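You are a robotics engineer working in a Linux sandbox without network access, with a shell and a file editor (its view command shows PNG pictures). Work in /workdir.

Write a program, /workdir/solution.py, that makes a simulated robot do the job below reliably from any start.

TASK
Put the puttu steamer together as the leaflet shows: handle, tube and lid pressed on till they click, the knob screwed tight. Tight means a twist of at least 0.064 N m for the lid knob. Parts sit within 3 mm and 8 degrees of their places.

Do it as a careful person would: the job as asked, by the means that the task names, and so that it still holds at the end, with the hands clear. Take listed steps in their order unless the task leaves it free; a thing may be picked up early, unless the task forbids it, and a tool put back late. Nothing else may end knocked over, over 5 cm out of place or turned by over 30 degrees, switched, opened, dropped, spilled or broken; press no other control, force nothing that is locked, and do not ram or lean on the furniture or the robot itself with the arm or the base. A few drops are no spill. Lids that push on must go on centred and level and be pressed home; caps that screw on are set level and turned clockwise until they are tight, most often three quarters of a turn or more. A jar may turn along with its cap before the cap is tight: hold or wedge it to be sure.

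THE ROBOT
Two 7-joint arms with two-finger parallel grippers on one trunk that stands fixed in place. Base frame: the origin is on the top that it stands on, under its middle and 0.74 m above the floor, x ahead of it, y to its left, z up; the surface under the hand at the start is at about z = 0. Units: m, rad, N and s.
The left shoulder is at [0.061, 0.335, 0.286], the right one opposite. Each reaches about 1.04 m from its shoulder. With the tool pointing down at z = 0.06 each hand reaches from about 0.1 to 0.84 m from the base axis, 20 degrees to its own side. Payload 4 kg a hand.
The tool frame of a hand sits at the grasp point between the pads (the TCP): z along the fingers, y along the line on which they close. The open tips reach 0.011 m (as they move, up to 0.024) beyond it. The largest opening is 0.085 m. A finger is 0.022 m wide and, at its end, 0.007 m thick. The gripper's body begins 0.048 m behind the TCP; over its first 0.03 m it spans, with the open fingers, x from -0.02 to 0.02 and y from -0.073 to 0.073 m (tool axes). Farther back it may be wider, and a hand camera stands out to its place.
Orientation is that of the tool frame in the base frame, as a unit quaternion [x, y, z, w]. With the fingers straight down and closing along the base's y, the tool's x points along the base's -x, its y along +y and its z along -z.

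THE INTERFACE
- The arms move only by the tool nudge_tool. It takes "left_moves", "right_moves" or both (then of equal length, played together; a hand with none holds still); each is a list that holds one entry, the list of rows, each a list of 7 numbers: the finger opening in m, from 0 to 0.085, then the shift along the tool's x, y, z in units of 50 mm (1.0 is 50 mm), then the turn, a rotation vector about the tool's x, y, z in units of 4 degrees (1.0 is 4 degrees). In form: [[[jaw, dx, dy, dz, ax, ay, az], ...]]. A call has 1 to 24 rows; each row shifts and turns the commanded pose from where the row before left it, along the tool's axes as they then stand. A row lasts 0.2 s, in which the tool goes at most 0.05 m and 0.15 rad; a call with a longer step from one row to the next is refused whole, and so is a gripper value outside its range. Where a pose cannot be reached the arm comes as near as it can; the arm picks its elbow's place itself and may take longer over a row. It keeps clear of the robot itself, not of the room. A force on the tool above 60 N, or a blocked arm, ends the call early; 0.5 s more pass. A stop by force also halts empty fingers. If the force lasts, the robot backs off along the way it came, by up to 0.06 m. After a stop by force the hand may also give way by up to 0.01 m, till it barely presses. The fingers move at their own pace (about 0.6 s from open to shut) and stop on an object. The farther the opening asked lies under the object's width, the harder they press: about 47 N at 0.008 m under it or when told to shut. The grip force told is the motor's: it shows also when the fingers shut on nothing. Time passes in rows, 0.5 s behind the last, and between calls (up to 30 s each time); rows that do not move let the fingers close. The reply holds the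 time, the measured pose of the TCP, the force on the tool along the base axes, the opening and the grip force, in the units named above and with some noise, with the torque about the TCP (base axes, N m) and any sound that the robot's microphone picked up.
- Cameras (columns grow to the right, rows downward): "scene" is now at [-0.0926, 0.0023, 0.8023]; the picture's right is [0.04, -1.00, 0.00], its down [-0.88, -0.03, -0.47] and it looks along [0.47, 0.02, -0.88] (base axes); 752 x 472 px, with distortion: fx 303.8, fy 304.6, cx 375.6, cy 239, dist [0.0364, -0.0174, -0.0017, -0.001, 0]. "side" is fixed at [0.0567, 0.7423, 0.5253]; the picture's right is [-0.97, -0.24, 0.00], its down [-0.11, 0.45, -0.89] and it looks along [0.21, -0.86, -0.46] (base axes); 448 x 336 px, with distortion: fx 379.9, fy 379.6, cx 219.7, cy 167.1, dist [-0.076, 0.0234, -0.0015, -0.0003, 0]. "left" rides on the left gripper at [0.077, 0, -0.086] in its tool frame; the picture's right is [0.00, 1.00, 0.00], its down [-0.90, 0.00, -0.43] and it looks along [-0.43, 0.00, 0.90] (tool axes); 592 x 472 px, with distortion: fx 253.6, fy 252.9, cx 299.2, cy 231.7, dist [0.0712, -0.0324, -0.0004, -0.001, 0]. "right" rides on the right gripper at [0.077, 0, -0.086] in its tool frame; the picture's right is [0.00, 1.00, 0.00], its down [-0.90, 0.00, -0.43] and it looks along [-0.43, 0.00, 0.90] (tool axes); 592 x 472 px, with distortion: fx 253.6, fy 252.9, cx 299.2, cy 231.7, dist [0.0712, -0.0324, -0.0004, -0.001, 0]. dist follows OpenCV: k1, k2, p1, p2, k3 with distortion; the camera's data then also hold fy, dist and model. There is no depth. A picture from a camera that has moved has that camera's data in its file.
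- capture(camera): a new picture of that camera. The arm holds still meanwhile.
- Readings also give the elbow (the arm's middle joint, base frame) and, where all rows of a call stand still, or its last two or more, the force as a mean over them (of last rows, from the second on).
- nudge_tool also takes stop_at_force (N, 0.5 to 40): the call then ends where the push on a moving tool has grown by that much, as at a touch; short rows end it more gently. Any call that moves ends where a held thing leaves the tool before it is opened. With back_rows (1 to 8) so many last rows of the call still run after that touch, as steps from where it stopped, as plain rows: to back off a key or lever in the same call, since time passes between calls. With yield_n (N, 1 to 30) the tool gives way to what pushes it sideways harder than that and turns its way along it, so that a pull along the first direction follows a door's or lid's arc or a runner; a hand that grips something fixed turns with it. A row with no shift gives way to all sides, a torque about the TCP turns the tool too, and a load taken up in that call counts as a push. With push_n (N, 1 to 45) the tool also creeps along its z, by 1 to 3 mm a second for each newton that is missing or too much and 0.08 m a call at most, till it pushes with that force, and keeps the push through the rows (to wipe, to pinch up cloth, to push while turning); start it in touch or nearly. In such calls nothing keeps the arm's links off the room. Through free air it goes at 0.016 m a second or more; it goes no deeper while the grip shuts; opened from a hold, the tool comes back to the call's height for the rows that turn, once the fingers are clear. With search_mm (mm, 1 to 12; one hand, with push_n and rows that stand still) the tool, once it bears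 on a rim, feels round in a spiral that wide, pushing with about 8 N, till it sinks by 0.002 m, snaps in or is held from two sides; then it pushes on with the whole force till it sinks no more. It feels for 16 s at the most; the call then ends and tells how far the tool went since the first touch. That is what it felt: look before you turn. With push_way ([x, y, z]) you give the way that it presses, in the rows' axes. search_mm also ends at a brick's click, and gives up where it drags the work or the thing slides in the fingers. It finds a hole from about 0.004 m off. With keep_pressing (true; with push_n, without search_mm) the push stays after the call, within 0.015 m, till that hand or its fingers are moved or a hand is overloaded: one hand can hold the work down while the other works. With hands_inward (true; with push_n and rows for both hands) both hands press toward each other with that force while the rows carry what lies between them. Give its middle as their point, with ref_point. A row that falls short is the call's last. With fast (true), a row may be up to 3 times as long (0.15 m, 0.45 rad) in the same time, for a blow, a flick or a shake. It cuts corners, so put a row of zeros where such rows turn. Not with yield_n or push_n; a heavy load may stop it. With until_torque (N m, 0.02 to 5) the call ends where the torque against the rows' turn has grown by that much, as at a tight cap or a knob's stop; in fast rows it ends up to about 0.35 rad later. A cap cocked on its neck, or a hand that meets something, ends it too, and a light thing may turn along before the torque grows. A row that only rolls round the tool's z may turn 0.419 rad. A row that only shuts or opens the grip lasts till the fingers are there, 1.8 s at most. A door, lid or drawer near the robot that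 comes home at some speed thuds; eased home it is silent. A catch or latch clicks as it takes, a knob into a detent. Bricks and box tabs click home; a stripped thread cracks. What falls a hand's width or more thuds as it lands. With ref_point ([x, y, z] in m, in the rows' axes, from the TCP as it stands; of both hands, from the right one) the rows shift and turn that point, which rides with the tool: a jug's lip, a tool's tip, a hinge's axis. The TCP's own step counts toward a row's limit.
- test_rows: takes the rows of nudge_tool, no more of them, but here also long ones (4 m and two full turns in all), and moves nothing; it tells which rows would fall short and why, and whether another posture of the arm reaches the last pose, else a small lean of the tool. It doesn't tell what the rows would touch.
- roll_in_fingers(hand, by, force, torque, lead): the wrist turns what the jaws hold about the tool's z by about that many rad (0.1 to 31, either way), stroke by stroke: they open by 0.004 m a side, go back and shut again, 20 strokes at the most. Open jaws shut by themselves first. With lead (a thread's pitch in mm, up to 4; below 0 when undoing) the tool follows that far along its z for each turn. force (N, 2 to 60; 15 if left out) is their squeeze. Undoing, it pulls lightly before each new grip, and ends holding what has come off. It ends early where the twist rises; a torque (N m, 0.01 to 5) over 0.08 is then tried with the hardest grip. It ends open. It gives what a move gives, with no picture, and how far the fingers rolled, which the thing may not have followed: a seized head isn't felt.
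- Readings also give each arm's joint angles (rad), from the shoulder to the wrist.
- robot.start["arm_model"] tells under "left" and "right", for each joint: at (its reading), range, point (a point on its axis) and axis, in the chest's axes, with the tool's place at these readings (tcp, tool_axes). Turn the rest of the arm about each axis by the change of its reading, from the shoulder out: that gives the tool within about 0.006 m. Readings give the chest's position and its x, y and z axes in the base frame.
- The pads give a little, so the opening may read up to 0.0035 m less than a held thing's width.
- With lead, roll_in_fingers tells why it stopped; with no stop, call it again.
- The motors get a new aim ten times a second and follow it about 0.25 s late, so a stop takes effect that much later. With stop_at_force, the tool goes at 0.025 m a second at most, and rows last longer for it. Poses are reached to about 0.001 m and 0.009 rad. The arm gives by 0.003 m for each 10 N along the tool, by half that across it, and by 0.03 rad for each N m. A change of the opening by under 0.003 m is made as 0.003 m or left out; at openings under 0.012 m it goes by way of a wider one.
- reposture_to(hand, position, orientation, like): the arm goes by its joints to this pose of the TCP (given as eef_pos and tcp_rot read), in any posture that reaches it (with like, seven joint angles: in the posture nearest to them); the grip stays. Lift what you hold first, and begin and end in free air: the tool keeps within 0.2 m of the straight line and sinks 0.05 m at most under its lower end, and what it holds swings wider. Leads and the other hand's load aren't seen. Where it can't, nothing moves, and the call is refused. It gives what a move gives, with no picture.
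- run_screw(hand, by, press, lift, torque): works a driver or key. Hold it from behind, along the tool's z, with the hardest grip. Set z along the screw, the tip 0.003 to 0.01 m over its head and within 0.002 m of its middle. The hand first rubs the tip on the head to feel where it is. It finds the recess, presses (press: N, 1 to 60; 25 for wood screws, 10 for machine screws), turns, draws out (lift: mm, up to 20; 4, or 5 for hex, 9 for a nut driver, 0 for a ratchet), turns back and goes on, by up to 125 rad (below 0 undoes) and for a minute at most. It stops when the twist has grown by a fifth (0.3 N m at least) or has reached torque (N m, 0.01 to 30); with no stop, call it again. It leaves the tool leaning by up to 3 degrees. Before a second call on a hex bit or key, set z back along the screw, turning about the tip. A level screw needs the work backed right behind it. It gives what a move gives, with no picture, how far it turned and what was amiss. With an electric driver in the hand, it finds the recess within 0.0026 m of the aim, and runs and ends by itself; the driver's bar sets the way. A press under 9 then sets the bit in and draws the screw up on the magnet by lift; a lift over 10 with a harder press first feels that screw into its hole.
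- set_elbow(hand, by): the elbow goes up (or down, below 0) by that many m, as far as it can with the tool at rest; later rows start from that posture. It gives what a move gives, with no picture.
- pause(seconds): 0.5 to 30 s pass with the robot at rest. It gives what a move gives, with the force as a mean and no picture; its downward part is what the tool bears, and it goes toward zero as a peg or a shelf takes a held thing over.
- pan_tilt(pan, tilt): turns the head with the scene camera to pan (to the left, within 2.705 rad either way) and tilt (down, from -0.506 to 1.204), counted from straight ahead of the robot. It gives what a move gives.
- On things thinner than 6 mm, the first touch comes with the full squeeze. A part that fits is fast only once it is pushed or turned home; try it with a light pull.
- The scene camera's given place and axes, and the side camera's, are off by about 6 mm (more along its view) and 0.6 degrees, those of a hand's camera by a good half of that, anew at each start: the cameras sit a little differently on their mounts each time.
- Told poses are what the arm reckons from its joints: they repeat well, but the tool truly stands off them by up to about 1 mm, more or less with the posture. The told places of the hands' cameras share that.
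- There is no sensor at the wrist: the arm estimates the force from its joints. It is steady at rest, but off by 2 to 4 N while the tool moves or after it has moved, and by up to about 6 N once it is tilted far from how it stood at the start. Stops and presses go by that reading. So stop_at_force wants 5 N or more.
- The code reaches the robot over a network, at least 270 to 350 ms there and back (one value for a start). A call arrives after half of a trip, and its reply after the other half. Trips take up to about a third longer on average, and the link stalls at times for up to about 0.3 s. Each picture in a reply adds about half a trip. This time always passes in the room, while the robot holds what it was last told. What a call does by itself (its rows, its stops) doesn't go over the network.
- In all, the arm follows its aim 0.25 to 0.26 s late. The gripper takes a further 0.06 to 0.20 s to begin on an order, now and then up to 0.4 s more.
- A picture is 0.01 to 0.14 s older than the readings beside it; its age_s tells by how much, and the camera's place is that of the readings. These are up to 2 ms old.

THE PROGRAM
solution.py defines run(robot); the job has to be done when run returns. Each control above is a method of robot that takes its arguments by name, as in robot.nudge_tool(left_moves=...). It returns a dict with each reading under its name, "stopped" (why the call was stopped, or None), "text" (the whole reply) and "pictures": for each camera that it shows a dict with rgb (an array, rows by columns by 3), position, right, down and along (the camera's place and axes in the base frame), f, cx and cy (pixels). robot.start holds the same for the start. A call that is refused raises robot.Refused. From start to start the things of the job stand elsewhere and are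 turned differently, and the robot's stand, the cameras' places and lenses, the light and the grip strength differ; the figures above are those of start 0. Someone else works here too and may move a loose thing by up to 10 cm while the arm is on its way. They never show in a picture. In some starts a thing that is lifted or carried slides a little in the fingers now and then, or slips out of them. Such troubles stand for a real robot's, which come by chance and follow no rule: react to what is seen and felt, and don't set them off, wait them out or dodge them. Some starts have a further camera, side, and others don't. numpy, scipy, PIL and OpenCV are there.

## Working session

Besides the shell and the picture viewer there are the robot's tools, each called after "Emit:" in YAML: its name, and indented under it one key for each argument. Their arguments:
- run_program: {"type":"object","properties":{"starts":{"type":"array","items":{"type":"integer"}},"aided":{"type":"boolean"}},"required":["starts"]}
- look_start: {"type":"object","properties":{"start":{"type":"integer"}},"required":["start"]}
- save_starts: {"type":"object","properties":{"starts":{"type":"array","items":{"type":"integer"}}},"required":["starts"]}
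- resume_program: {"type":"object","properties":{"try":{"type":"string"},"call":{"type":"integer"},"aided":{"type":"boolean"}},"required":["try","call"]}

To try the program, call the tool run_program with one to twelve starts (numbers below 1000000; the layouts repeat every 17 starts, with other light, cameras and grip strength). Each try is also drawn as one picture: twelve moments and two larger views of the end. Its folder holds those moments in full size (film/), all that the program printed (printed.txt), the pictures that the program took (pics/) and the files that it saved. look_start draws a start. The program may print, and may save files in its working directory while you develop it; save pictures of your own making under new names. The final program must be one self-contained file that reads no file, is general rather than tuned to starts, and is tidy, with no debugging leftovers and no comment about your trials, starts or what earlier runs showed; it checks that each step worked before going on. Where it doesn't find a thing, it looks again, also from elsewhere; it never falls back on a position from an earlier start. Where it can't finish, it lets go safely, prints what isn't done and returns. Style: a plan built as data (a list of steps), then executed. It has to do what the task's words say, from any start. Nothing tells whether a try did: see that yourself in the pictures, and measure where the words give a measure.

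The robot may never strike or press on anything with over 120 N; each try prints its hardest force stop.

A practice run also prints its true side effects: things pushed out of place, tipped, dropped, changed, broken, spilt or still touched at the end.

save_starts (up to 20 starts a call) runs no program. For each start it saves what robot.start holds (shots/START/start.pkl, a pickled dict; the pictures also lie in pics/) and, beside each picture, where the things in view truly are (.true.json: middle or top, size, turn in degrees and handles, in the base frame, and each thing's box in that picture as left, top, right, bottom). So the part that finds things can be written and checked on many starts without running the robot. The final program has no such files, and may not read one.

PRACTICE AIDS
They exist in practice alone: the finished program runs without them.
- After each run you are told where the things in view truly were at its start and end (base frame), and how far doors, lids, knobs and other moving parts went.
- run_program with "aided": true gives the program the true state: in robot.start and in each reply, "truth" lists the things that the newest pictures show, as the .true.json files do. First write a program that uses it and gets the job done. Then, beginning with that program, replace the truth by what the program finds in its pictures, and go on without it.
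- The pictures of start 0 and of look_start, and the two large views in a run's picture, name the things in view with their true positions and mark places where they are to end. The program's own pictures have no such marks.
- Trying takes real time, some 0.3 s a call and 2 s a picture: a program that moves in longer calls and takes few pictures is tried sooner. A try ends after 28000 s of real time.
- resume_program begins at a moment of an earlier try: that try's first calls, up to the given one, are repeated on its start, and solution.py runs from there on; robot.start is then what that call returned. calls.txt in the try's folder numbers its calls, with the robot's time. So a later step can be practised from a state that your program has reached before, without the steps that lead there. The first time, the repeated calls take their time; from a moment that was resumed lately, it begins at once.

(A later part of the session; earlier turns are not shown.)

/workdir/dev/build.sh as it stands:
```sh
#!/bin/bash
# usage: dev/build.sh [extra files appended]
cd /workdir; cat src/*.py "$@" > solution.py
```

```bash
cd /workdir && cat src/b_solids.py src/i_fit.py | cut -c1-135 | sed -n 1,360p
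```

```text
# ---------------------------------------------------------------- solids

class Outline:
    """A plane figure (loops of corners, in m, solid on their left) with its signed distance."""

    RIM = 25 * MM

    def __init__(self, *loops):
        self.loops = [np.asarray(loop, float) for loop in loops]
        corners = np.vstack(self.loops)
        self.low, self.high = corners.min(0) - self.RIM, corners.max(0) + self.RIM
        self.cell = max(0.2 * MM, np.sqrt(np.prod(self.high - self.low)) / 500)
        solid = np.zeros(np.ceil((self.high - self.low) / self.cell).astype(int)[::-1] + 2, np.uint8)
        cv2.fillPoly(solid, [np.round((loop - self.low) / self.cell * 16).astype(np.int32)
                             for loop in self.loops], 1, shift=4)
        outside, inside = (cv2.distanceTransform(m, cv2.DIST_L2, cv2.DIST_MASK_PRECISE)
                           for m in (1 - solid, solid))
        self.table = np.where(solid, 1 - inside, outside) * self.cell

    def distance(self, q):
        near = np.clip(q, self.low, self.high)
        cell = ((near - self.low) / self.cell + 0.5).astype(int)
        d, beyond = self.table[cell[..., 1], cell[..., 0]], length(q - near)
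        return np.where(beyond > 0, np.sqrt(d * d + beyond * (beyond + 2 * self.RIM)), d)


def outward(a, b):
    d = unit(b - a)
    return np.stack([d[..., 1], -d[..., 0]], -1)


def spaced(a, b, pitch):
    count = int(np.ceil(length(b - a) / pitch))
    return a + np.outer((np.arange(count) + 0.5) / count, b - a)


class Lathe:
    """A solid of revolution about z, from the (radius, height) corners of its section in mm."""

    def __init__(self, section):
        self.a = np.array(section, float) * MM
        self.b = np.roll(self.a, -1, 0)
        self.outline = Outline(np.where(self.a[:, :1] > 0, self.a, self.a - [5 * MM, 0]))

    def distance(self, p):
        return self.outline.distance(np.stack([np.hypot(p[..., 0], p[..., 1]), p[..., 2]], -1))

    @functools.cache
    def lines(self, pitch):
        """Rows of (angle, radius, height, normals before and after) on the rims, and of points on the flanks."""
        rims, flanks = [], []
        normals = outward(self.a, self.b)
        for a, b, before, n in zip(self.a, self.b, np.roll(normals, 1, 0), normals):
            if a[0] > 0:
                angles = np.linspace(0, 2 * np.pi, max(12, int(2 * np.pi * a[0] / pitch)), endpoint=False)
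                rims += [(angle, *a, *before, *n) for angle in angles]
            if min(a[0], b[0]) > 0 and n[0] > 0.1:
                flanks += [(*p, *n) for p in spaced(a, b, pitch)]
        return np.array(rims).T, np.array(flanks).T

    def edges(self, eye, pitch):
        """Points, directions and outward normals of the sharp rims, and of the outline seen from eye."""
        (angle, r, z, ar, az, br, bz), (fr, fz, nr, nz) = self.lines(pitch)
        out = eye[0] * np.cos(angle) + eye[1] * np.sin(angle) - r
        grazed = (ar * out + az * (eye[2] - z)) * (br * out + bz * (eye[2] - z)) < 0
        keep = grazed | (ar * br + az * bz < np.cos(35 * DEG))
        found = [self.ring(angle[keep], r[keep], z[keep], unit(np.c_[ar + br, az + bz][keep]).T)]
        c = (nr * fr - nz * (eye[2] - fz)) / (nr * max(np.hypot(*eye[:2]), 1e-6))
        ok = abs(c) < 0.98
        for side in (-1, 1):
            angle = np.arctan2(eye[1], eye[0]) + side * np.arccos(c[ok])
            found.append(self.ring(angle, fr[ok], fz[ok], (nr[ok], nz[ok]), (-nz[ok], nr[ok])))
        return [np.vstack(column) for column in zip(*found)]

    @staticmethod
    def ring(angle, r, z, normal=(0, 0), way=None):
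        c, s, one = np.cos(angle), np.sin(angle), np.ones_like(angle)
        along = (-s, c, 0 * one) if way is None else (way[0] * c, way[0] * s, way[1] * one)
        return [np.column_stack(v) for v in
                ((r * c, r * s, z * one), along, (normal[0] * c, normal[0] * s, normal[1] * one))]

    def skin(self, pitch):
        section = np.vstack([self.a] + [spaced(a, b, pitch) for a, b in zip(self.a, self.b) if a[0] + b[0] > 0])
        return np.vstack([self.ring(np.linspace(0, 2 * np.pi, 1 + int(2 * np.pi * r / pitch), False), r, z)[0]
                          for r, z in section])

    def pieces(self, pitch):
        """Sets of points whose hulls together hold the solid."""
        points = self.skin(pitch)
        cuts = np.linspace(points[:, 2].min(), points[:, 2].max(), 2 + len(self.a) // 5)
        return [points[(points[:, 2] > a - pitch) & (points[:, 2] < b + pitch)] for a, b in itertools.pairwise(cuts)]


class Prism:
    """A plane figure (loops of corners in mm) drawn out along z between two heights in mm."""

    def __init__(self, loops, low, high):
        self.outline = Outline(*(np.array(loop, float) * MM for loop in loops))
        self.low, self.high = low * MM, high * MM

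    def distance(self, p):
        flat = self.outline.distance(p[..., :2])
        tall = np.maximum(self.low - p[..., 2], p[..., 2] - self.high)
        return np.minimum(np.maximum(flat, tall), 0) + np.hypot(np.maximum(flat, 0), np.maximum(tall, 0))

    @functools.cache
    def lines(self, pitch):
        found = []
        for loop in self.outline.loops:
            for before, a, b in zip(np.roll(loop, 1, 0), loop, np.roll(loop, -1, 0)):
                n, m = np.r_[outward(a, b), 0], np.r_[outward(before, a), 0]
                lines = [(np.r_[a, self.low], np.r_[b, self.low], n - Z),
                         (np.r_[a, self.high], np.r_[b, self.high], n + Z)]
                if np.cross(m, n)[2] > 0.5:
                    lines.append((np.r_[a, self.low], np.r_[a, self.high], n + m))
                found += [(p, unit(q1 - q0), unit(normal))
                          for q0, q1, normal in lines for p in spaced(q0, q1, pitch)]
        return list(np.array(found).transpose(1, 0, 2))

    def edges(self, eye, pitch):
        return self.lines(pitch)

    def skin(self, pitch):
        corners = np.vstack(self.outline.loops)
        spans = zip(np.r_[corners.min(0), self.low], np.r_[corners.max(0), self.high])
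        grid = np.stack(np.meshgrid(*(np.linspace(a, b, 2 + int((b - a) / pitch)) for a, b in spans)), -1)
        grid = grid.reshape(-1, 3)
        return np.vstack([grid[abs(self.distance(grid) + pitch / 2) < pitch / 2 + self.outline.cell],
                          self.lines(pitch)[0]])

    def pieces(self, pitch):
        return [np.vstack([self.lines(pitch)[0], *([(*p, self.low), (*p, self.high)] for p in self.outline.loops[0])])]


def rectangle(x0, x1, y0, y1):
    return [(x0, y0), (x1, y0), (x1, y1), (x0, y1)]


def block(x0, x1, y0, y1, z0, z1):
    return Prism([rectangle(x0, x1, y0, y1)], z0, z1)


class Moved:
    """A solid at a pose."""

    def __init__(self, solid, T):
        self.solid, self.T, self.back = solid, T, inverse(T)

    def distance(self, p):
        return self.solid.distance(apply(self.back, p))

    def edges(self, eye, pitch):
        points, ways, normals = self.solid.edges(apply(self.back, eye), pitch)
        return apply(self.T, points), ways @ self.T[:3, :3].T, normals @ self.T[:3, :3].T

    def skin(self, pitch):
        return apply(self.T, self.solid.skin(pitch))

    def pieces(self, pitch):
        return [apply(self.T, piece) for piece in self.solid.pieces(pitch)]


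class Shape:
    """A rigid thing made of solids."""

    def __init__(self, *solids, pitch=4 * MM):
        self.solids, self.skins = solids, {}
        self.points = self.skin(pitch)
        self.corners = [piece for s in solids for piece in s.pieces(2 * pitch)]
        self.centre = (self.points.min(0) + self.points.max(0)) / 2
        self.radius = length(self.points - self.centre).max() + MM

    def distance(self, p):
        return np.min([s.distance(p) for s in self.solids], 0)

    def edges(self, eye, pitch):
        return [np.vstack(column) for column in zip(*(s.edges(eye, pitch) for s in self.solids))]

    def skin(self, pitch):
        if pitch not in self.skins:
            self.skins[pitch] = np.vstack([s.skin(pitch) for s in self.solids])
        return self.skins[pitch]

    def pieces(self, pitch):
        return self.corners

    def hides(self, points, eye):
        """Which points have some of this shape between them and the eye (all in its own axes)."""
        way = unit(eye - points)
        mid = np.sum((self.centre - points) * way, 1)
        room = self.radius ** 2 - np.sum((self.centre - points) ** 2, 1) + mid ** 2
        half = np.sqrt(np.maximum(room, 0))
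        t, end = np.maximum(mid - half, 0), np.minimum(mid + half, length(eye - points))
        hidden = np.zeros(len(points), bool)
        live = np.flatnonzero((room > 0) & (t < end))
        for step in range(40):
            if not len(live):
                break
            d = self.distance(points[live] + way[live] * t[live, None])
            hidden[live] = d <= 0
            t[live] += np.maximum(d, (0.6 + 0.1 * step) * MM)
            live = live[(d > 0) & (t[live] < end[live])]
        return hidden


# ---------------------------------------------------------------- fitting shapes to the edges in pictures

LOOSE = np.array([0.02] * 3 + [0.4] * 3)
UPRIGHT = np.array([0.02, 0.02, 0.2 * MM, 0.1 * DEG, 0.1 * DEG, 0.4])
SLIDING = np.array([0.02, 0.02, 0.02, 0.1 * DEG, 0.1 * DEG, 0.4])
UNMOVED = np.array([2 * MM, 2 * MM, 0.2 * MM, 0.1 * DEG, 0.1 * DEG, 0.2 * DEG])
GRIPPED = np.array([4 * MM, 0.3 * MM, 4 * MM, 0.2 * DEG, 8 * DEG, 0.3 * DEG])
SHAKE = np.array([0.4 * MM] * 3 + [0.1 * DEG] * 3)
MOUNTING = np.array([4 * MM] * 3 + [0.6 * DEG] * 3)

Edges = namedtuple("Edges", "points ways spacing")
Trace = namedtuple("Trace", "points slopes misses clarity")


class Body:
    """A shape at a supposed pose, with how far it may be off (shifts, then turns, along the given axes)."""

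    def __init__(self, shape, T, spread=LOOSE, axes=np.eye(3)):
        self.shape, self.T, self.spread, self.axes = shape, T, spread, axes
        self.moved = np.zeros(6)
        self.evidence, self.support, self.weakest, self.likeness, self.lead = 0.0, 0.0, 0.0, 1.0, np.inf

    centre = property(lambda self: apply(self.T, self.shape.centre))
    likely = property(lambda self: self.support > 0.22 and self.likeness > 0.25)
    steady = property(lambda self: self.likely and self.weakest > 0.17)
    plain = property(lambda self: self.support > 0.3 and self.weakest > 0.18 and self.likeness > 0.25)
    sure = property(lambda self: self.plain and self.support > 0.4)

    def shift(self, step):
        middle = pose(self.centre, self.axes)
        self.T = middle @ twist(step) @ inverse(middle) @ self.T
        self.moved = self.moved + step

    def edges(self, view, others):
        """The edges that this view should show, in the shape's own axes."""
        eye = apply(inverse(self.T), view.eye)
        pixel = length(eye - self.shape.centre) / view.focal[0]
        pitch = MM * 1.5 ** np.ceil(np.log(max(2.5 * pixel, self.shape.radius / 40) / MM) / np.log(1.5))
        points, ways, normals = self.shape.edges(eye, pitch)
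        keep = np.flatnonzero(~self.shape.hides(points + 0.5 * MM * normals, eye))
        keep = keep[view.shows(apply(self.T, points[keep]))]
        for shape, T in others:
            back = inverse(T)
            keep = keep[~shape.hides(apply(back @ self.T, points[keep] + 0.7 * MM * normals[keep]), apply(back, view.eye))]
        return Edges(points[keep], ways[keep], pitch / pixel)


def trace(view, camera, T, edges, reach):
    """Pair each edge point with an edge of the picture within reach (pixels), measured across it."""
    points, ways = apply(T, edges.points), edges.ways @ T[:3, :3].T
    pixels = view.project(points, camera)
    along = view.project(points + 0.1 * MM * ways, camera) - pixels
    across = unit(along[:, ::-1] * (-1, 1))
    slopes = np.column_stack([np.sum((view.project(points + 0.1 * MM * axis, camera) - pixels) * across, 1)
                              for axis in np.eye(3)]) / (0.1 * MM)
    steps = np.arange(-reach - 1, reach + 1.1, 0.5)
    line = pixels[:, None] + across[:, None] * steps[:, None]
    colours = sum(view.sample(view.image, line + k * unit(along)[:, None], cv2.INTER_CUBIC, cv2.BORDER_REPLICATE)
                  for k in (-1, 0, 1)) / 3
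    change = length(colours[:, 2:] - colours[:, :-2]) / view.contrast
    before, here, after = change[:, :-2], change[:, 1:-1], change[:, 2:]
    peaks = (here >= before) & (here > after) & (here > 0.25)
    merit = peaks * np.sqrt(np.minimum(here, 3)) * np.exp(-2 * (steps[2:-2] / reach) ** 2)
    best = np.arange(len(points)), merit.argmax(1)
    a, b, c = before[best], here[best], after[best]
    misses = steps[2:-2][best[1]] + 0.25 * (a - c) / np.minimum(a - 2 * b + c, -1e-6)
    seen_side_on = np.minimum(length(along) / (0.1 * MM) / np.maximum(length(slopes), 1e-6), 1)
    return Trace(points, slopes, misses * peaks[best], np.minimum(b, 1) * peaks[best] * seen_side_on)


def leverage(t, centre, axes):
    """How far the traced points cross their edges for shifts along these axes and turns about the centre."""
    return np.c_[t.slopes @ axes, np.cross(t.points - centre, t.slopes) @ axes]


def fit(bodies, views, others=(), reaches=(6, 5, 4, 3, 2, 2), calibrate=False):
    """Move the bodies (and, to calibrate, the cameras' mounts) till their edges lie on the pictures' edges."""
    cameras = sorted({view.camera for view in views}) if calibrate else []
    first_shake, first_mount = len(bodies), len(bodies) + len(views)
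    spread = np.array([body.spread for body in bodies] + [SHAKE] * len(views) + [MOUNTING] * len(cameras))
    shakes, pairs = np.zeros((len(views), 6)), list(itertools.product(range(len(bodies)), range(len(views))))
    for turn_number, reach in enumerate(reaches):
        if turn_number % 3 == 0:
            edges = {(i, j): bodies[i].edges(views[j], [*others, *((b.shape, b.T) for b in bodies if b is not bodies[i])])
                     for i, j in pairs}
            edges = {pair: found for pair, found in edges.items() if len(found.points)}
        if not edges:
            return
        traces, rows = [], []
        for (i, j), found in edges.items():
            camera = views[j].pose @ twist(shakes[j])
            traces.append(t := trace(views[j], camera, bodies[i].T, found, reach))
            rows.append(J := np.zeros((len(t.points), len(spread), 6)))
            J[:, i] = leverage(t, bodies[i].centre, bodies[i].axes)
            J[:, first_shake + j] = -leverage(t, camera[:3, 3], camera[:3, :3])
            if calibrate:
                J[:, first_mount + cameras.index(views[j].camera)] = J[:, first_shake + j]
        J = np.vstack(rows).reshape(-1, spread.size) * spread.ravel()
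        misses, clarity = (np.concatenate([getattr(t, name) for t in traces]) for name in ("misses", "clarity"))
        mounts = [untwist(views[0].mounts[camera]) for camera in cameras]
        so_far = (np.vstack([*(body.moved for body in bodies), *shakes, *mounts]) / spread).ravel()
        step = np.zeros(spread.size)
        for width in np.geomspace(reach, max(reach / 4, 0.5), 5):
            weights = clarity / (1 + ((misses - J @ step) / width) ** 2) ** 2
            stiffness = (J.T * weights) @ J + np.eye(spread.size)
            step = np.linalg.solve(stiffness, J.T @ (weights * misses) - so_far)
        hits = clarity * np.exp(-((misses - J @ step) / 0.7) ** 2)
        step = step.reshape(-1, 6) * spread
        for body, d in zip(bodies, step):
            body.shift(d)
        shakes += step[first_shake:first_mount]
        for camera, d in zip(cameras, step[first_mount:]):
            views[0].mounts[camera] = views[0].mounts[camera] @ twist(d)
    hits = dict(zip(edges, np.split(hits, np.cumsum([len(t.points) for t in traces]))))
    for i, body in enumerate(bodies):
        mine = [(hits[i, j], edges[i, j].spacing) for j in range(len(views)) if (i, j) in edges]
        body.support = sum(h.sum() for h, _ in mine) / max(sum(len(h) for h, _ in mine), 20)
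        body.weakest = min((h.mean() for h, _ in mine if len(h) > 25), default=body.support)
        body.evidence = sum((h - 0.3).sum() * spacing for h, spacing in mine)


def strongest(bodies):
    return max(bodies, key=lambda body: body.evidence)


def best_fit(bodies, views, others=()):
    """Of several guesses at one thing, the one that ends up fitting best."""
    for body in bodies:
        fit([body], views, others)
    return strongest(bodies)


def polished(body, views, others=(), patience=8):
    """A fitted body, refitted from nudged poses for as long as that helps."""
    nudge = np.minimum(body.spread, 2.5 * MM * np.repeat([1, 1.5 / body.shape.radius], 3))
    dice, idle = np.random.default_rng(0), 0
    while idle < patience:
        trial = copy.copy(body)
        trial.shift(dice.normal(0, nudge))
        fit([trial], views, others)
        idle = 0 if trial.evidence > body.evidence + 3 + 0.02 * abs(body.evidence) else idle + 1
        body = strongest([body, trial])
    return body
```

```bash
cd /workdir && dev/build.sh && mkdir -p dev/keep && cp solution.py dev/keep/final_a.py && grep -c "truth" solution.py; md5sum solution.py
```

```text
0
bb0ba53470cfb6aaaf5ef1093318588a  solution.py
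```

Emit:
run_program:
  starts: [69,70,71,72,73,74,75,76,77,78,79,80]

```text
start 69: the program ran to its end; ended at 1142 s after 576 calls; force stops 0; side effects: none; picture: runs/041_start69/film.png
truly, at the start (base frame, m): puttu pot middle [0.325, -0.098, 0.056], turned -29.0 degrees; gasket ring middle [0.438, 0.149, 0.015], turned 103.0 degrees; steam disc middle [0.331, 0.049, 0.023], turned -138.0 degrees; wooden grip sleeve middle [0.456, -0.279, 0.034], turned -45.0 degrees; puttu tube middle [0.347, 0.14, 0.038], turned 49.0 degrees; tube lid middle [0.431, -0.399, 0.021], turned 15.0 degrees; lid knob middle [0.304, -0.214, 0.011], turned 16.0 degrees; pot handle middle [0.291, -0.426, 0.021], turned 70.0 degrees; puttu steamer leaflet middle [0.623, -0.253, 0.133], turned -91.0 degrees; parts board middle [0.314, 0.131, 0.005], turned -97.0 degrees; parts board middle [0.321, -0.371, 0.005], turned -92.0 degrees
truly, at the end (base frame, m): puttu pot middle [0.327, -0.097, 0.056], turned -30.0 degrees; gasket ring middle [0.317, -0.092, 0.093], turned 75.0 degrees; steam disc middle [0.317, -0.092, 0.118], turned -153.0 degrees; wooden grip sleeve middle [0.318, -0.092, 0.169], turned -21.0 degrees; puttu tube middle [0.317, -0.092, 0.167], turned 67.0 degrees; tube lid middle [0.317, -0.092, 0.238], turned 62.0 degrees; lid knob middle [0.317, -0.092, 0.251], turned 93.0 degrees; pot handle middle [0.429, -0.156, 0.069], turned -30.0 degrees
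The steamer is put together.

start 70: the program ran to its end; ended at 1138 s after 583 calls; force stops 0; side effects: none; picture: runs/041_start70/film.png
truly, at the start (base frame, m): puttu pot middle [0.232, -0.111, 0.056], turned -67.0 degrees; gasket ring middle [0.292, 0.123, 0.015], turned 54.0 degrees; steam disc middle [0.41, 0.093, 0.023], turned -100.0 degrees; wooden grip sleeve middle [0.321, -0.268, 0.035], turned -34.0 degrees; puttu tube middle [0.329, 0.223, 0.035], turned 170.0 degrees; tube lid middle [0.229, -0.297, 0.021], turned 70.0 degrees; lid knob middle [0.402, -0.35, 0.021], turned -108.0 degrees; pot handle middle [0.269, -0.454, 0.021], turned 82.0 degrees; puttu steamer leaflet middle [0.606, -0.296, 0.133], turned -89.0 degrees; parts board middle [0.34, 0.13, 0.005], turned -87.0 degrees; parts board middle [0.325, -0.37, 0.005], turned -90.0 degrees
truly, at the end (base frame, m): puttu pot middle [0.236, -0.106, 0.056], turned -34.0 degrees; gasket ring middle [0.226, -0.1, 0.093], turned 47.0 degrees; steam disc middle [0.226, -0.1, 0.118], turned -134.0 degrees; wooden grip sleeve middle [0.226, -0.1, 0.169], turned -46.0 degrees; puttu tube middle [0.226, -0.1, 0.167], turned -63.0 degrees; tube lid middle [0.226, -0.1, 0.238], turned 67.0 degrees; lid knob middle [0.226, -0.1, 0.251], turned -20.0 degrees; pot handle middle [0.333, -0.173, 0.069], turned -35.0 degrees
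survey the table: the pot or the leaflet does not show
The steamer is put together.

start 71: the program ran to its end; ended at 1123 s after 563 calls; force stops 0; side effects: none; picture: runs/041_start71/film.png
truly, at the start (base frame, m): puttu pot middle [0.228, -0.076, 0.056], turned 11.0 degrees; gasket ring middle [0.364, 0.119, 0.015], turned 72.0 degrees; steam disc middle [0.241, 0.192, 0.023], turned 133.0 degrees; wooden grip sleeve middle [0.311, -0.36, 0.039], turned -80.0 degrees; puttu tube middle [0.327, 0.215, 0.038], turned -124.0 degrees; tube lid middle [0.428, -0.389, 0.021], turned 153.0 degrees; lid knob middle [0.298, -0.251, 0.021], turned -176.0 degrees; pot handle middle [0.38, -0.266, 0.021], turned 92.0 degrees; puttu steamer leaflet middle [0.609, -0.247, 0.133], turned -88.0 degrees; parts board middle [0.31, 0.178, 0.005], turned -97.0 degrees; parts board middle [0.325, -0.32, 0.005], turned -90.0 degrees
truly, at the end (base frame, m): puttu pot middle [0.229, -0.077, 0.056], turned 10.0 degrees; gasket ring middle [0.217, -0.08, 0.093], turned 39.0 degrees; steam disc middle [0.218, -0.08, 0.118], turned 103.0 degrees; wooden grip sleeve middle [0.217, -0.079, 0.169], turned -74.0 degrees; puttu tube middle [0.217, -0.079, 0.167], turned -12.0 degrees; tube lid middle [0.217, -0.079, 0.238], turned -156.0 degrees; lid knob middle [0.217, -0.079, 0.251], turned 170.0 degrees; pot handle middle [0.344, -0.058, 0.069], turned 9.0 degrees
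The steamer is put together.

start 72: the program ran to its end; ended at 1303 s after 684 calls; force stops 0; side effects: none; picture: runs/041_start72/film.png
truly, at the start (base frame, m): puttu pot middle [0.289, -0.09, 0.056], turned -151.0 degrees; gasket ring middle [0.23, 0.119, 0.015], turned -48.0 degrees; steam disc middle [0.234, 0.273, 0.02], turned 31.0 degrees; wooden grip sleeve middle [0.441, -0.269, 0.039], turned -128.0 degrees; puttu tube middle [0.32, 0.086, 0.035], turned -117.0 degrees; tube lid middle [0.321, -0.402, 0.02], turned -93.0 degrees; lid knob middle [0.284, -0.276, 0.021], turned -51.0 degrees; pot handle middle [0.194, -0.392, 0.02], turned -33.0 degrees; puttu steamer leaflet middle [0.615, -0.201, 0.133], turned -93.0 degrees; parts board middle [0.324, -0.313, 0.005], turned -87.0 degrees; parts board middle [0.325, 0.18, 0.005], turned -90.0 degrees
truly, at the end (base frame, m): puttu pot middle [0.351, -0.078, 0.056], turned -134.0 degrees; gasket ring middle [0.36, -0.069, 0.093], turned -95.0 degrees; steam disc middle [0.359, -0.069, 0.118], turned 49.0 degrees; wooden grip sleeve middle [0.359, -0.07, 0.169], turned -99.0 degrees; puttu tube middle [0.359, -0.07, 0.167], turned 139.0 degrees; tube lid middle [0.359, -0.07, 0.238], turned 8.0 degrees; lid knob middle [0.359, -0.07, 0.251], turned -43.0 degrees; pot handle middle [0.269, -0.162, 0.069], turned -134.0 degrees
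press the handle on till it clicks: the handle is not home
press the handle on till it clicks: no hand can get at the handle
set the knob on its stud: an arm finds no way
The steamer is put together.

start 73: the program ran to its end; ended at 1861 s after 954 calls; force stops 0; side effects: none; picture: runs/041_start73/film.png
truly, at the start (base frame, m): puttu pot middle [0.2, 0.119, 0.056], turned 35.0 degrees; gasket ring middle [0.358, 0.24, 0.013], turned -103.0 degrees; steam disc middle [0.17, 0.407, 0.023], turned 48.0 degrees; wooden grip sleeve middle [0.348, -0.211, 0.039], turned 179.0 degrees; puttu tube middle [0.412, 0.399, 0.035], turned 22.0 degrees; tube lid middle [0.262, -0.265, 0.018], turned -165.0 degrees; lid knob middle [0.346, -0.11, 0.021], turned 177.0 degrees; pot handle middle [0.164, -0.21, 0.021], turned 113.0 degrees; puttu steamer leaflet middle [0.549, 0.012, 0.133], turned -98.0 degrees; parts board middle [0.275, -0.17, 0.005], turned -90.0 degrees; parts board middle [0.275, 0.33, 0.005], turned -90.0 degrees
truly, at the end (base frame, m): puttu pot middle [0.134, 0.114, 0.056], turned 5.0 degrees; gasket ring middle [0.123, 0.114, 0.093], turned -51.0 degrees; steam disc middle [0.123, 0.113, 0.118], turned 86.0 degrees; wooden grip sleeve middle [0.123, 0.114, 0.169], turned 135.0 degrees; puttu tube middle [0.123, 0.113, 0.167], turned -73.0 degrees; tube lid middle [0.123, 0.113, 0.238], turned -170.0 degrees; lid knob middle [0.123, 0.113, 0.251], turned -168.0 degrees; pot handle middle [0.251, 0.124, 0.069], turned 4.0 degrees
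press the handle on till it clicks: the handle has not clicked
press the handle on till it clicks: no hand can get at the handle
press the handle on till it clicks: the handle left the fingers
press the handle on till it clicks: an arm finds no way
press the handle on till it clicks: an arm finds no way
press the handle on till it clicks: an arm finds no way
set the gasket on the neck: the ring did not stay on
set the tube over the neck: the tube left the fingers
The steamer is put together.

start 74: the program ran to its end; ended at 1472 s after 748 calls; force stops 0; side effects: none; picture: runs/041_start74/film.png
truly, at the start (base frame, m): puttu pot middle [0.259, -0.092, 0.056], turned 13.0 degrees; gasket ring middle [0.192, 0.098, 0.013], turned -146.0 degrees; steam disc middle [0.441, 0.082, 0.023], turned 161.0 degrees; wooden grip sleeve middle [0.396, -0.383, 0.039], turned 164.0 degrees; puttu tube middle [0.42, 0.185, 0.037], turned -58.0 degrees; tube lid middle [0.266, -0.445, 0.021], turned 9.0 degrees; lid knob middle [0.323, -0.293, 0.011], turned 46.0 degrees; pot handle middle [0.211, -0.323, 0.021], turned -120.0 degrees; puttu steamer leaflet middle [0.616, -0.276, 0.133], turned -91.0 degrees; parts board middle [0.325, 0.128, 0.005], turned -94.0 degrees; parts board middle [0.32, -0.386, 0.005], turned -91.0 degrees
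truly, at the end (base frame, m): puttu pot middle [0.263, -0.091, 0.056], turned 10.0 degrees; gasket ring middle [0.252, -0.092, 0.093], turned 141.0 degrees; steam disc middle [0.251, -0.092, 0.118], turned 122.0 degrees; wooden grip sleeve middle [0.252, -0.093, 0.169], turned -152.0 degrees; puttu tube middle [0.251, -0.093, 0.167], turned 3.0 degrees; tube lid middle [0.251, -0.093, 0.238], turned -26.0 degrees; lid knob middle [0.251, -0.093, 0.251], turned 35.0 degrees; pot handle middle [0.378, -0.071, 0.069], turned 10.0 degrees
keep the tube from rolling away: the tube left the fingers
press the handle on till it clicks: the handle has not clicked
set the tube over the neck: the tube left the fingers
The steamer is put together.

start 75: the program ran to its end; ended at 1014 s after 547 calls; force stops 0; side effects: none; picture: runs/041_start75/film.png
truly, at the start (base frame, m): puttu pot middle [0.331, 0.071, 0.056], turned 160.0 degrees; gasket ring middle [0.328, 0.214, 0.015], turned -14.0 degrees; steam disc middle [0.437, 0.297, 0.023], turned 35.0 degrees; wooden grip sleeve middle [0.358, -0.283, 0.039], turned -108.0 degrees; puttu tube middle [0.356, 0.337, 0.038], turned 8.0 degrees; tube lid middle [0.454, -0.281, 0.019], turned -23.0 degrees; lid knob middle [0.25, -0.215, 0.021], turned -59.0 degrees; pot handle middle [0.278, -0.13, 0.02], turned 120.0 degrees; parts board middle [0.324, 0.295, 0.005], turned -89.0 degrees; puttu steamer leaflet middle [0.618, -0.094, 0.133], turned -92.0 degrees; parts board middle [0.327, -0.224, 0.005], turned -94.0 degrees
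truly, at the end (base frame, m): puttu pot middle [0.336, 0.075, 0.056], turned 156.0 degrees; gasket ring middle [0.346, 0.07, 0.093], turned -37.0 degrees; wooden grip sleeve middle [0.346, 0.071, 0.169], turned -80.0 degrees; puttu tube middle [0.346, 0.07, 0.167], turned 57.0 degrees; tube lid middle [0.346, 0.07, 0.238], turned 27.0 degrees; lid knob middle [0.346, 0.07, 0.251], turned -29.0 degrees; pot handle middle [0.228, 0.121, 0.069], turned 157.0 degrees
The steamer is put together.

start 76: the program ran to its end; ended at 999 s after 412 calls; force stops 0; side effects: none; picture: runs/041_start76/film.png
truly, at the start (base frame, m): puttu pot middle [0.308, -0.072, 0.056], turned 177.0 degrees; gasket ring middle [0.354, 0.256, 0.013], turned 121.0 degrees; steam disc middle [0.326, 0.088, 0.023], turned 133.0 degrees; wooden grip sleeve middle [0.442, -0.276, 0.039], turned 152.0 degrees; puttu tube middle [0.41, 0.15, 0.038], turned 51.0 degrees; tube lid middle [0.442, -0.394, 0.018], turned 100.0 degrees; lid knob middle [0.144, -0.366, 0.011], turned -34.0 degrees; pot handle middle [0.304, -0.24, 0.021], turned -143.0 degrees; puttu steamer leaflet middle [0.616, -0.073, 0.133], turned -93.0 degrees; parts board middle [0.325, -0.32, 0.005], turned -90.0 degrees; parts board middle [0.334, 0.165, 0.005], turned -88.0 degrees
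truly, at the end (base frame, m): puttu pot middle [0.308, -0.072, 0.056], turned 177.0 degrees; gasket ring middle [0.354, 0.256, 0.013], turned 121.0 degrees; steam disc middle [0.326, 0.088, 0.023], turned 133.0 degrees; wooden grip sleeve middle [0.442, -0.276, 0.039], turned 152.0 degrees; puttu tube middle [0.41, 0.15, 0.038], turned 51.0 degrees; tube lid middle [0.442, -0.394, 0.018], turned 100.0 degrees; lid knob middle [0.144, -0.366, 0.011], turned -34.0 degrees; pot handle middle [0.304, -0.24, 0.021], turned -143.0 degrees
calibrate the cameras: the views of the pot do not agree
calibrate the cameras: the views of the pot do not agree
calibrate the cameras: the views of the pot do not agree
calibrate the cameras: the views of the pot do not agree
calibrate the cameras: the views of the pot do not agree
calibrate the cameras: the views of the pot do not agree
calibrate the cameras: the views of the pot do not agree
calibrate the cameras: the views of the pot do not agree
Not done: calibrate the cameras; make room for the handle; set the handle on its tab; press the handle on till it clicks; set the gasket on the neck; push the gasket down onto its ledge; lay the steam disc on the neck; set the tube over the neck; press the tube on till it clicks; slide the sleeve onto the tube; see that the tube is still home; set the lid on the tube; press the lid on till it clicks; set the knob on its stud; screw the knob tight

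start 77: the program ran to its end; ended at 1251 s after 629 calls; force stops 0; side effects: none; picture: runs/041_start77/film.png
truly, at the start (base frame, m): puttu pot middle [0.238, 0.03, 0.056], turned -175.0 degrees; gasket ring middle [0.394, 0.287, 0.015], turned -25.0 degrees; steam disc middle [0.323, 0.163, 0.023], turned -41.0 degrees; wooden grip sleeve middle [0.395, -0.203, 0.039], turned -118.0 degrees; puttu tube middle [0.246, 0.338, 0.036], turned 156.0 degrees; tube lid middle [0.174, -0.176, 0.021], turned 148.0 degrees; lid knob middle [0.278, -0.281, 0.021], turned 66.0 degrees; pot handle middle [0.284, -0.183, 0.021], turned 172.0 degrees; puttu steamer leaflet middle [0.569, -0.096, 0.133], turned -91.0 degrees; parts board middle [0.281, -0.24, 0.005], turned -100.0 degrees; parts board middle [0.264, 0.263, 0.005], turned -104.0 degrees
truly, at the end (base frame, m): puttu pot middle [0.247, 0.039, 0.056], turned 111.0 degrees; gasket ring middle [0.251, 0.028, 0.093], turned -95.0 degrees; steam disc middle [0.251, 0.028, 0.118], turned -66.0 degrees; wooden grip sleeve middle [0.251, 0.028, 0.169], turned -56.0 degrees; puttu tube middle [0.251, 0.028, 0.167], turned 76.0 degrees; tube lid middle [0.251, 0.028, 0.238], turned 154.0 degrees; lid knob middle [0.251, 0.028, 0.251], turned 62.0 degrees; pot handle middle [0.205, 0.149, 0.069], turned 111.0 degrees
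set the lid on the tube: an arm finds no way
The steamer is put together.

start 78: the program ran to its end; ended at 1183 s after 609 calls; force stops 0; side effects: none; picture: runs/041_start78/film.png
truly, at the start (base frame, m): puttu pot middle [0.332, -0.06, 0.056], turned 109.0 degrees; gasket ring middle [0.21, 0.101, 0.015], turned -112.0 degrees; steam disc middle [0.203, 0.25, 0.023], turned 90.0 degrees; wooden grip sleeve middle [0.363, -0.226, 0.037], turned 65.0 degrees; puttu tube middle [0.372, 0.141, 0.038], turned 84.0 degrees; tube lid middle [0.423, -0.41, 0.019], turned 74.0 degrees; lid knob middle [0.364, -0.335, 0.021], turned -179.0 degrees; pot handle middle [0.22, -0.247, 0.021], turned 77.0 degrees; puttu steamer leaflet middle [0.603, -0.179, 0.133], turned -94.0 degrees; parts board middle [0.328, -0.323, 0.005], turned -87.0 degrees; parts board middle [0.302, 0.174, 0.005], turned -95.0 degrees
truly, at the end (base frame, m): puttu pot middle [0.329, -0.064, 0.056], turned 146.0 degrees; gasket ring middle [0.338, -0.07, 0.093], turned -152.0 degrees; steam disc middle [0.338, -0.07, 0.118], turned 53.0 degrees; wooden grip sleeve middle [0.339, -0.07, 0.169], turned 57.0 degrees; puttu tube middle [0.338, -0.07, 0.167], turned -121.0 degrees; tube lid middle [0.338, -0.07, 0.238], turned 148.0 degrees; lid knob middle [0.338, -0.07, 0.251], turned -149.0 degrees; pot handle middle [0.231, 0.002, 0.069], turned 146.0 degrees
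set the tube over the neck: the tube left the fingers
The steamer is put together.

start 79: the program ran to its end; ended at 1175 s after 625 calls; force stops 0; side effects: none; picture: runs/041_start79/film.png
truly, at the start (base frame, m): puttu pot middle [0.307, -0.079, 0.056], turned 110.0 degrees; gasket ring middle [0.223, 0.101, 0.014], turned -155.0 degrees; steam disc middle [0.222, 0.214, 0.023], turned -13.0 degrees; wooden grip sleeve middle [0.426, -0.406, 0.036], turned 167.0 degrees; puttu tube middle [0.398, 0.168, 0.038], turned 140.0 degrees; tube lid middle [0.315, -0.394, 0.021], turned -73.0 degrees; lid knob middle [0.248, -0.409, 0.011], turned 71.0 degrees; pot handle middle [0.256, -0.271, 0.021], turned 38.0 degrees; parts board middle [0.325, 0.182, 0.005], turned -88.0 degrees; parts board middle [0.32, -0.319, 0.005], turned -93.0 degrees; puttu steamer leaflet middle [0.628, -0.104, 0.133], turned -89.0 degrees
truly, at the end (base frame, m): puttu pot middle [0.313, -0.08, 0.056], turned 92.0 degrees; gasket ring middle [0.314, -0.092, 0.093], turned -126.0 degrees; steam disc middle [0.314, -0.092, 0.118], turned -39.0 degrees; wooden grip sleeve middle [0.314, -0.092, 0.169], turned -129.0 degrees; puttu tube middle [0.314, -0.092, 0.167], turned -92.0 degrees; tube lid middle [0.314, -0.091, 0.238], turned -32.0 degrees; lid knob middle [0.314, -0.091, 0.251], turned 95.0 degrees; pot handle middle [0.309, 0.037, 0.069], turned 92.0 degrees
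The steamer is put together.

start 80: the program ran to its end; ended at 1173 s after 599 calls; force stops 0; side effects: none; picture: runs/041_start80/film.png
truly, at the start (base frame, m): puttu pot middle [0.25, 0.011, 0.056], turned 98.0 degrees; gasket ring middle [0.295, 0.173, 0.015], turned 42.0 degrees; steam disc middle [0.173, 0.327, 0.019], turned -51.0 degrees; wooden grip sleeve middle [0.269, -0.219, 0.039], turned -157.0 degrees; puttu tube middle [0.401, 0.172, 0.035], turned -55.0 degrees; tube lid middle [0.334, -0.302, 0.021], turned -86.0 degrees; lid knob middle [0.248, -0.318, 0.021], turned 96.0 degrees; pot handle middle [0.171, -0.211, 0.021], turned -73.0 degrees; puttu steamer leaflet middle [0.546, -0.183, 0.133], turned -96.0 degrees; parts board middle [0.266, -0.265, 0.005], turned -86.0 degrees; parts board middle [0.273, 0.231, 0.005], turned -90.0 degrees
truly, at the end (base frame, m): puttu pot middle [0.213, 0.052, 0.056], turned 94.0 degrees; gasket ring middle [0.214, 0.04, 0.093], turned 63.0 degrees; steam disc middle [0.214, 0.04, 0.118], turned -73.0 degrees; wooden grip sleeve middle [0.213, 0.04, 0.169], turned -134.0 degrees; puttu tube middle [0.214, 0.04, 0.167], turned 23.0 degrees; tube lid middle [0.214, 0.04, 0.238], turned -97.0 degrees; lid knob middle [0.214, 0.04, 0.251], turned 106.0 degrees; pot handle middle [0.204, 0.169, 0.069], turned 95.0 degrees
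The steamer is put together.
```

View /workdir/runs/041_start76/film.png

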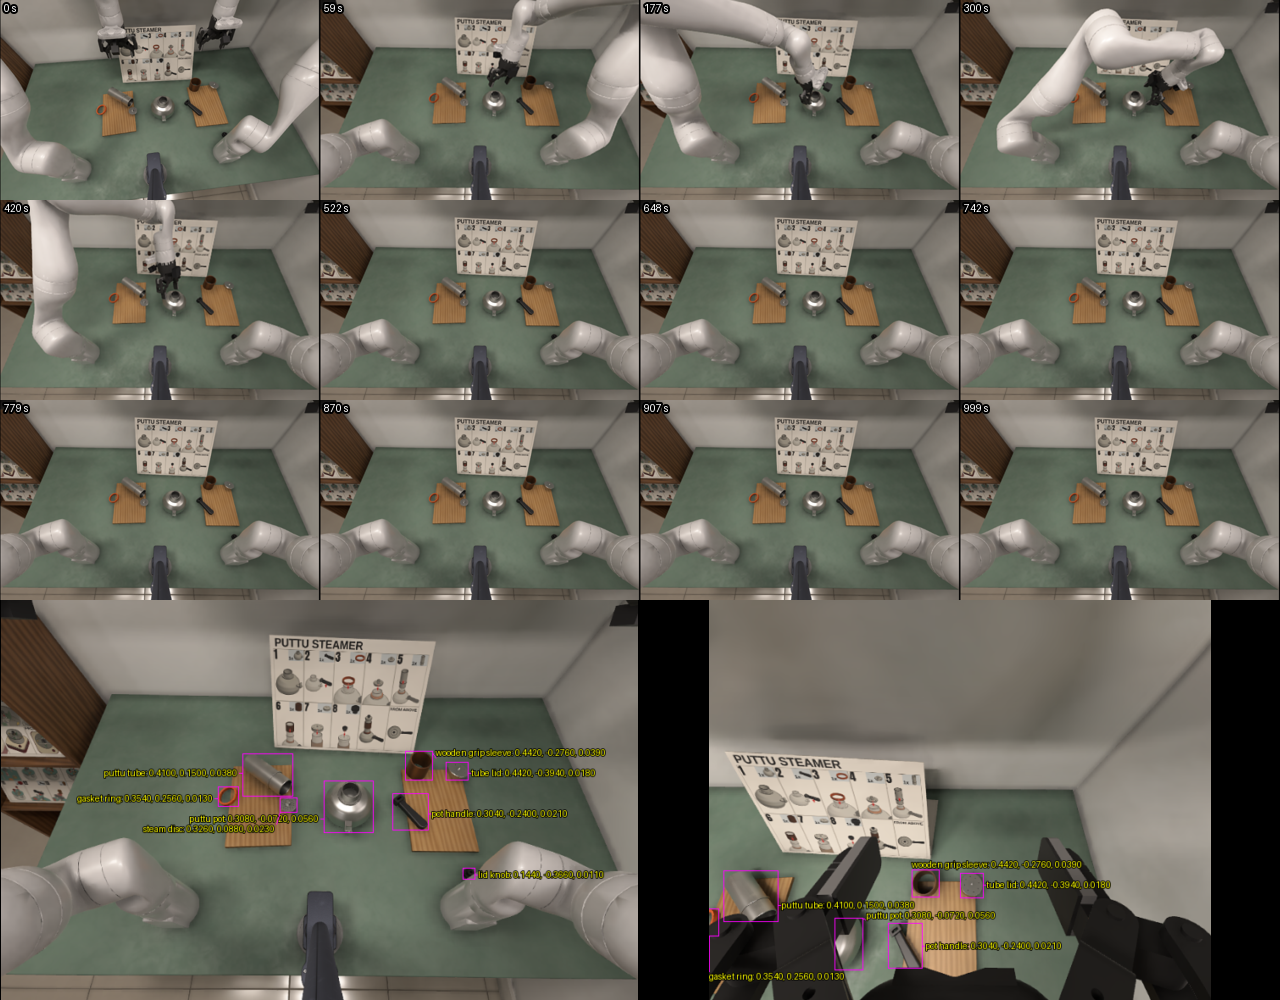

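```bash
cd /workdir; ls runs/041_start76/pics | head -40 | tr '\n' ' '; cat runs/041_start76/pics/$(ls runs/041_start76/pics | grep json | sed -n 8p) | tr -d ' \n' | cut -c1-600; echo; cat src/h_view.py; cat dev/mont.py | head -20
```

```text
000_left.json 000_left.png 000_right.json 000_right.png 000_scene.json 000_scene.png 000_side.json 000_side.png 003_scene.json 003_scene.png 006_scene.json 006_scene.png 007_scene.json 007_scene.png 008_scene.json 008_scene.png 011_left.json 011_left.png 018_left.json 018_left.png 024_left.json 024_left.png 033_left.json 033_left.png 042_right.json 042_right.png 049_right.json 049_right.png 055_right.json 055_right.png 062_right.json 062_right.png 068_scene.json 068_scene.png 072_scene.json 072_scene.png 074_scene.json 074_scene.png 075_scene.json 075_scene.png {"position":[-0.0941,0.0,0.8008],"right":[0.0004,-1.0,0.0],"down":[-0.8903,-0.0004,-0.4555],"along":[0.4555,0.0002,-0.8903],"f":380.3,"cx":375.6,"cy":239.0,"fy":381.4,"dist":[0.0364,-0.0174,-0.0017,-0.001,0],"model":"radial","age_s":0.033}



# ---------------------------------------------------------------- pictures

class View:
    """A picture with its camera's data and the robot's balls as they then stood."""

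    def __init__(self, picture, camera, told, mounts, balls):
        self.camera, self.told, self.mounts = camera, told, mounts
        self.image = cv2.GaussianBlur(picture["rgb"].astype(np.float32), (0, 0), 0.6)
        self.size = np.array(self.image.shape[1::-1])
        self.focal = np.array([picture["f"], picture.get("fy", picture["f"])])
        self.centre = np.array([picture["cx"], picture["cy"]])
        self.lens = np.array(picture.get("dist", np.zeros(5)), float)
        self.balls = balls[length(balls[:, :3] - apply(told, -5 * MM * Z)) > balls[:, 3] + 16 * MM]

    pose = property(lambda self: self.told @ self.mounts[self.camera])
    eye = property(lambda self: self.pose[:3, 3])

    def project(self, points, camera=None):
        """The pixels of these points; those far outside the field of view get pixels outside the picture."""
        p = apply(inverse(self.pose if camera is None else camera), points)
        x, y = np.moveaxis(p[..., :2] / np.maximum(p[..., 2:], 1e-4), -1, 0)
        r = np.minimum(x * x + y * y, 2.5)
        k1, k2, p1, p2, k3 = self.lens
        gain = 1 + r * (k1 + r * (k2 + r * k3))
        x, y = np.clip(x, -2, 2), np.clip(y, -2, 2)
        bent = (x * gain + 2 * p1 * x * y + p2 * (r + 2 * x * x), y * gain + p1 * (r + 2 * y * y) + 2 * p2 * x * y)
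        return np.stack(bent, -1) * self.focal + self.centre

    def rays(self, pixels):
        K = np.array([[self.focal[0], 0, self.centre[0]], [0, self.focal[1], self.centre[1]], [0, 0, 1]])
        flat = cv2.undistortPoints(np.array(pixels, float).reshape(-1, 1, 2), K, self.lens).reshape(-1, 2)
        return unit(np.c_[flat, np.ones(len(flat))] @ self.pose[:3, :3].T)

    def onto(self, pixels, height):
        """Where the rays through these pixels meet a level plane."""
        rays = self.rays(pixels)
        return self.eye + rays * (height - self.eye[2]) / np.minimum(rays[:, 2:], -0.02)

    def shows(self, points, border=4):
        """Which points are in the picture and not behind the robot."""
        pixels = self.project(points)
        inside = ((pixels > border) & (pixels < self.size - 1 - border)).all(-1)
        return inside & ~screened(points, self.eye, self.balls)

    @staticmethod
    def sample(layer, pixels, way=cv2.INTER_LINEAR, border=cv2.BORDER_CONSTANT):
        return cv2.remap(layer, np.ascontiguousarray(pixels, np.float32), None, way, borderMode=border)

    def contrast(self):
        """The change of colour from pixel to pixel that makes a clear edge."""
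        grain = np.median(length(np.diff(self.image[::4], axis=1)))
        return max(0.1 * np.percentile(self.image[::4, ::4], 70), 5 * grain)

    def spread_out(self, measure):
        """A layer over the whole picture, from a measure taken at every third pixel."""
        pixels = np.stack(np.meshgrid(*(np.arange(1, side + 1, 3) for side in self.size)), -1)
        coarse = np.float32(measure(pixels.reshape(-1, 2))).reshape(pixels.shape[:2])
        return cv2.resize(coarse, None, fx=3, fy=3)[:self.size[1], :self.size[0]]

    def unmasked(self):
        """One where the picture shows something other than the robot."""
        offsets = self.balls[:, :3] - self.eye
        cones = np.cos(np.arcsin(np.minimum((self.balls[:, 3] + 3 * MM) / length(offsets), 0.9)) + 0.015)
        axes = np.float32(unit(offsets) / cones[:, None]).T
        return self.spread_out(lambda pixels: (np.float32(self.rays(pixels)) @ axes).max(1) < 1)

    def within(self, low, high):
        """One where the picture looks onto the table's plane between two corners."""
        def inside(pixels):
            places = self.onto(pixels, 0)[:, :2]
            return ((places > low) & (places < high)).all(1)
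        return self.spread_out(inside)

    def cover(self, shape, T):
        """One inside the rough outline of a shape."""
        layer = np.zeros(self.size[::-1], np.float32)
        for corners in shape.corners:
            hull = cv2.convexHull(np.int32(np.round(self.project(apply(T, corners)))))
            cv2.fillConvexPoly(layer, hull, 1)
            cv2.polylines(layer, [hull], True, 1, 4)
        return layer

    def finishes(self):
        """For each finish, how much each pixel looks like it; the table's green sets the white balance."""
        red, green, blue = np.moveaxis(np.log(cv2.GaussianBlur(self.image, (0, 0), 0.6) + 4), -1, 0)
        pink, warm, light = (red + blue) / 2 - green, (red - blue) / 2, (red + green + blue) / 3
        table = (self.unmasked * self.within((0, -0.55), (0.65, 0.6)) > 0.9) & (warm < 0.15)
        table = table & (pink < np.percentile(pink[table], 10) + 0.04) if table.sum() > 500 else pink < -0.08
        pink, warm, light = (layer - np.median(layer[table]) if table.any() else layer for layer in (pink, warm, light))
        cool, grey, red = 1 - ramp(warm, 0.13, 0.2), ramp(pink, 0.04, 0.09), pink + warm
        brown = (1 - cool) * ramp(red - 0.3 * light, 0.5, 0.62)
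        ground = (1 - cool * grey) * (1 - brown) * self.unmasked
        shade = blurred(ground * light, 24) + 0.02 * np.average(light, weights=ground + 1e-6)
        light = light - shade / (blurred(ground, 24) + 0.02)
        orange = ramp(red + 0.25 * np.minimum(light, 0), 0.46, 0.58)
        found = {"table": cool * (1 - grey), "orange": orange, "brown": brown * (1 - 0.4 * orange),
                 "board": (1 - cool) * (1 - brown) * ramp(light, -1.0, -0.6), "paper": cool * grey,
                 "steel": cool * grey * (0.5 + 0.5 * ramp(light, -0.7, -0.3)),
                 "black": np.maximum(cool * grey * (0.5 + 0.5 * ramp(-light, 0.0, 0.35)),
                                     ramp(-light, 0.8, 1.2) * (1 - ramp(red, 0.38, 0.48)))}
        return {name: np.float32(layer) for name, layer in found.items()}


def ramp(x, low, high):
    return np.clip((x - low) / (high - low), 0, 1)


def blurred(layer, width):
    small = cv2.resize(np.float32(layer), None, fx=0.25, fy=0.25, interpolation=cv2.INTER_AREA)
    return cv2.resize(cv2.GaussianBlur(small, (0, 0), width / 4), layer.shape[::-1])


def screened(points, eye, balls, margin=1.5 * MM):
    """Which points have one of the balls between them and the eye."""
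    centres, way = balls[:, :3] - eye, points - eye
    along = np.clip(unit(way) @ centres.T, 0, length(way)[:, None])
    off = np.sum(centres ** 2, 1) - 2 * along * (unit(way) @ centres.T) + along ** 2
    return (off < (balls[:, 3] + margin) ** 2).any(1)
import sys
from PIL import Image, ImageDraw
def mont(files,out='/tmp/m.png',cols=3,crop=None,scale=1):
    ims=[Image.open(f).convert('RGB') for f in files]
    if crop: ims=[m.crop(crop) for m in ims]
    if scale!=1: ims=[m.resize((int(m.width*scale),int(m.height*scale)),Image.BICUBIC) for m in ims]
    w=max(m.width for m in ims);h=max(m.height for m in ims)
    W=Image.new('RGB',(w*cols,h*((len(ims)+cols-1)//cols)))
    for i,(m,f) in enumerate(zip(ims,files)):
        ImageDraw.Draw(m).text((3,3),'/'.join(f.split('/')[-2:]),fill=(255,255,0)); W.paste(m,((i%cols)*w,(i//cols)*h))
    W.save(out)
if __name__=='__main__':
    import argparse
    a=argparse.ArgumentParser();a.add_argument('f',nargs='+');a.add_argument('-o',default='/tmp/m.png');a.add_argument('-c',type=int,default=3);a.add_argument('--crop');a.add_argument('-s',type=float,default=1)
    a=a.parse_args();mont(a.f,a.o,a.c,tuple(map(int,a.crop.split(','))) if a.crop else None,a.s)
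```

```bash
cd /workdir && cat runs/041_start*/pics/000_*.json shots/*/pics/000_*.json 2>/dev/null | grep -o '"model": *"[a-z]*"' | sort | uniq -c; cd runs/041_start76/pics; ls *left.png *right.png | sort | tr '\n' ' '; python /workdir/dev/mont.py 011_left.png 018_left.png 024_left.png 033_left.png 042_right.png 049_right.png 055_right.png 062_right.png -c 4 -s 0.7
```

```text
    116 "model": "radial"
000_left.png 000_right.png 011_left.png 018_left.png 024_left.png 033_left.png 042_right.png 049_right.png 055_right.png 062_right.png 080_left.png 087_left.png 094_left.png 099_left.png 105_right.png 111_right.png 116_right.png 122_right.png 141_left.png 147_left.png 154_left.png 158_left.png 164_right.png 169_right.png 175_right.png 180_right.png 198_left.png 203_left.png 210_left.png 214_left.png 220_right.png 225_right.png 230_right.png 236_right.png 253_left.png 258_left.png 265_left.png 269_left.png 274_right.png 280_right.png 285_right.png 290_right.png 308_left.png 313_left.png 319_left.png 324_left.png 329_right.png 334_right.png 339_right.png 345_right.png 361_left.png 366_left.png 372_left.png 376_left.png 382_right.png 387_right.png 392_right.png 397_right.png 414_left.png 419_left.png 425_left.png 429_left.png 435_right.png 440_right.png 445_right.png 450_right.png 
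```

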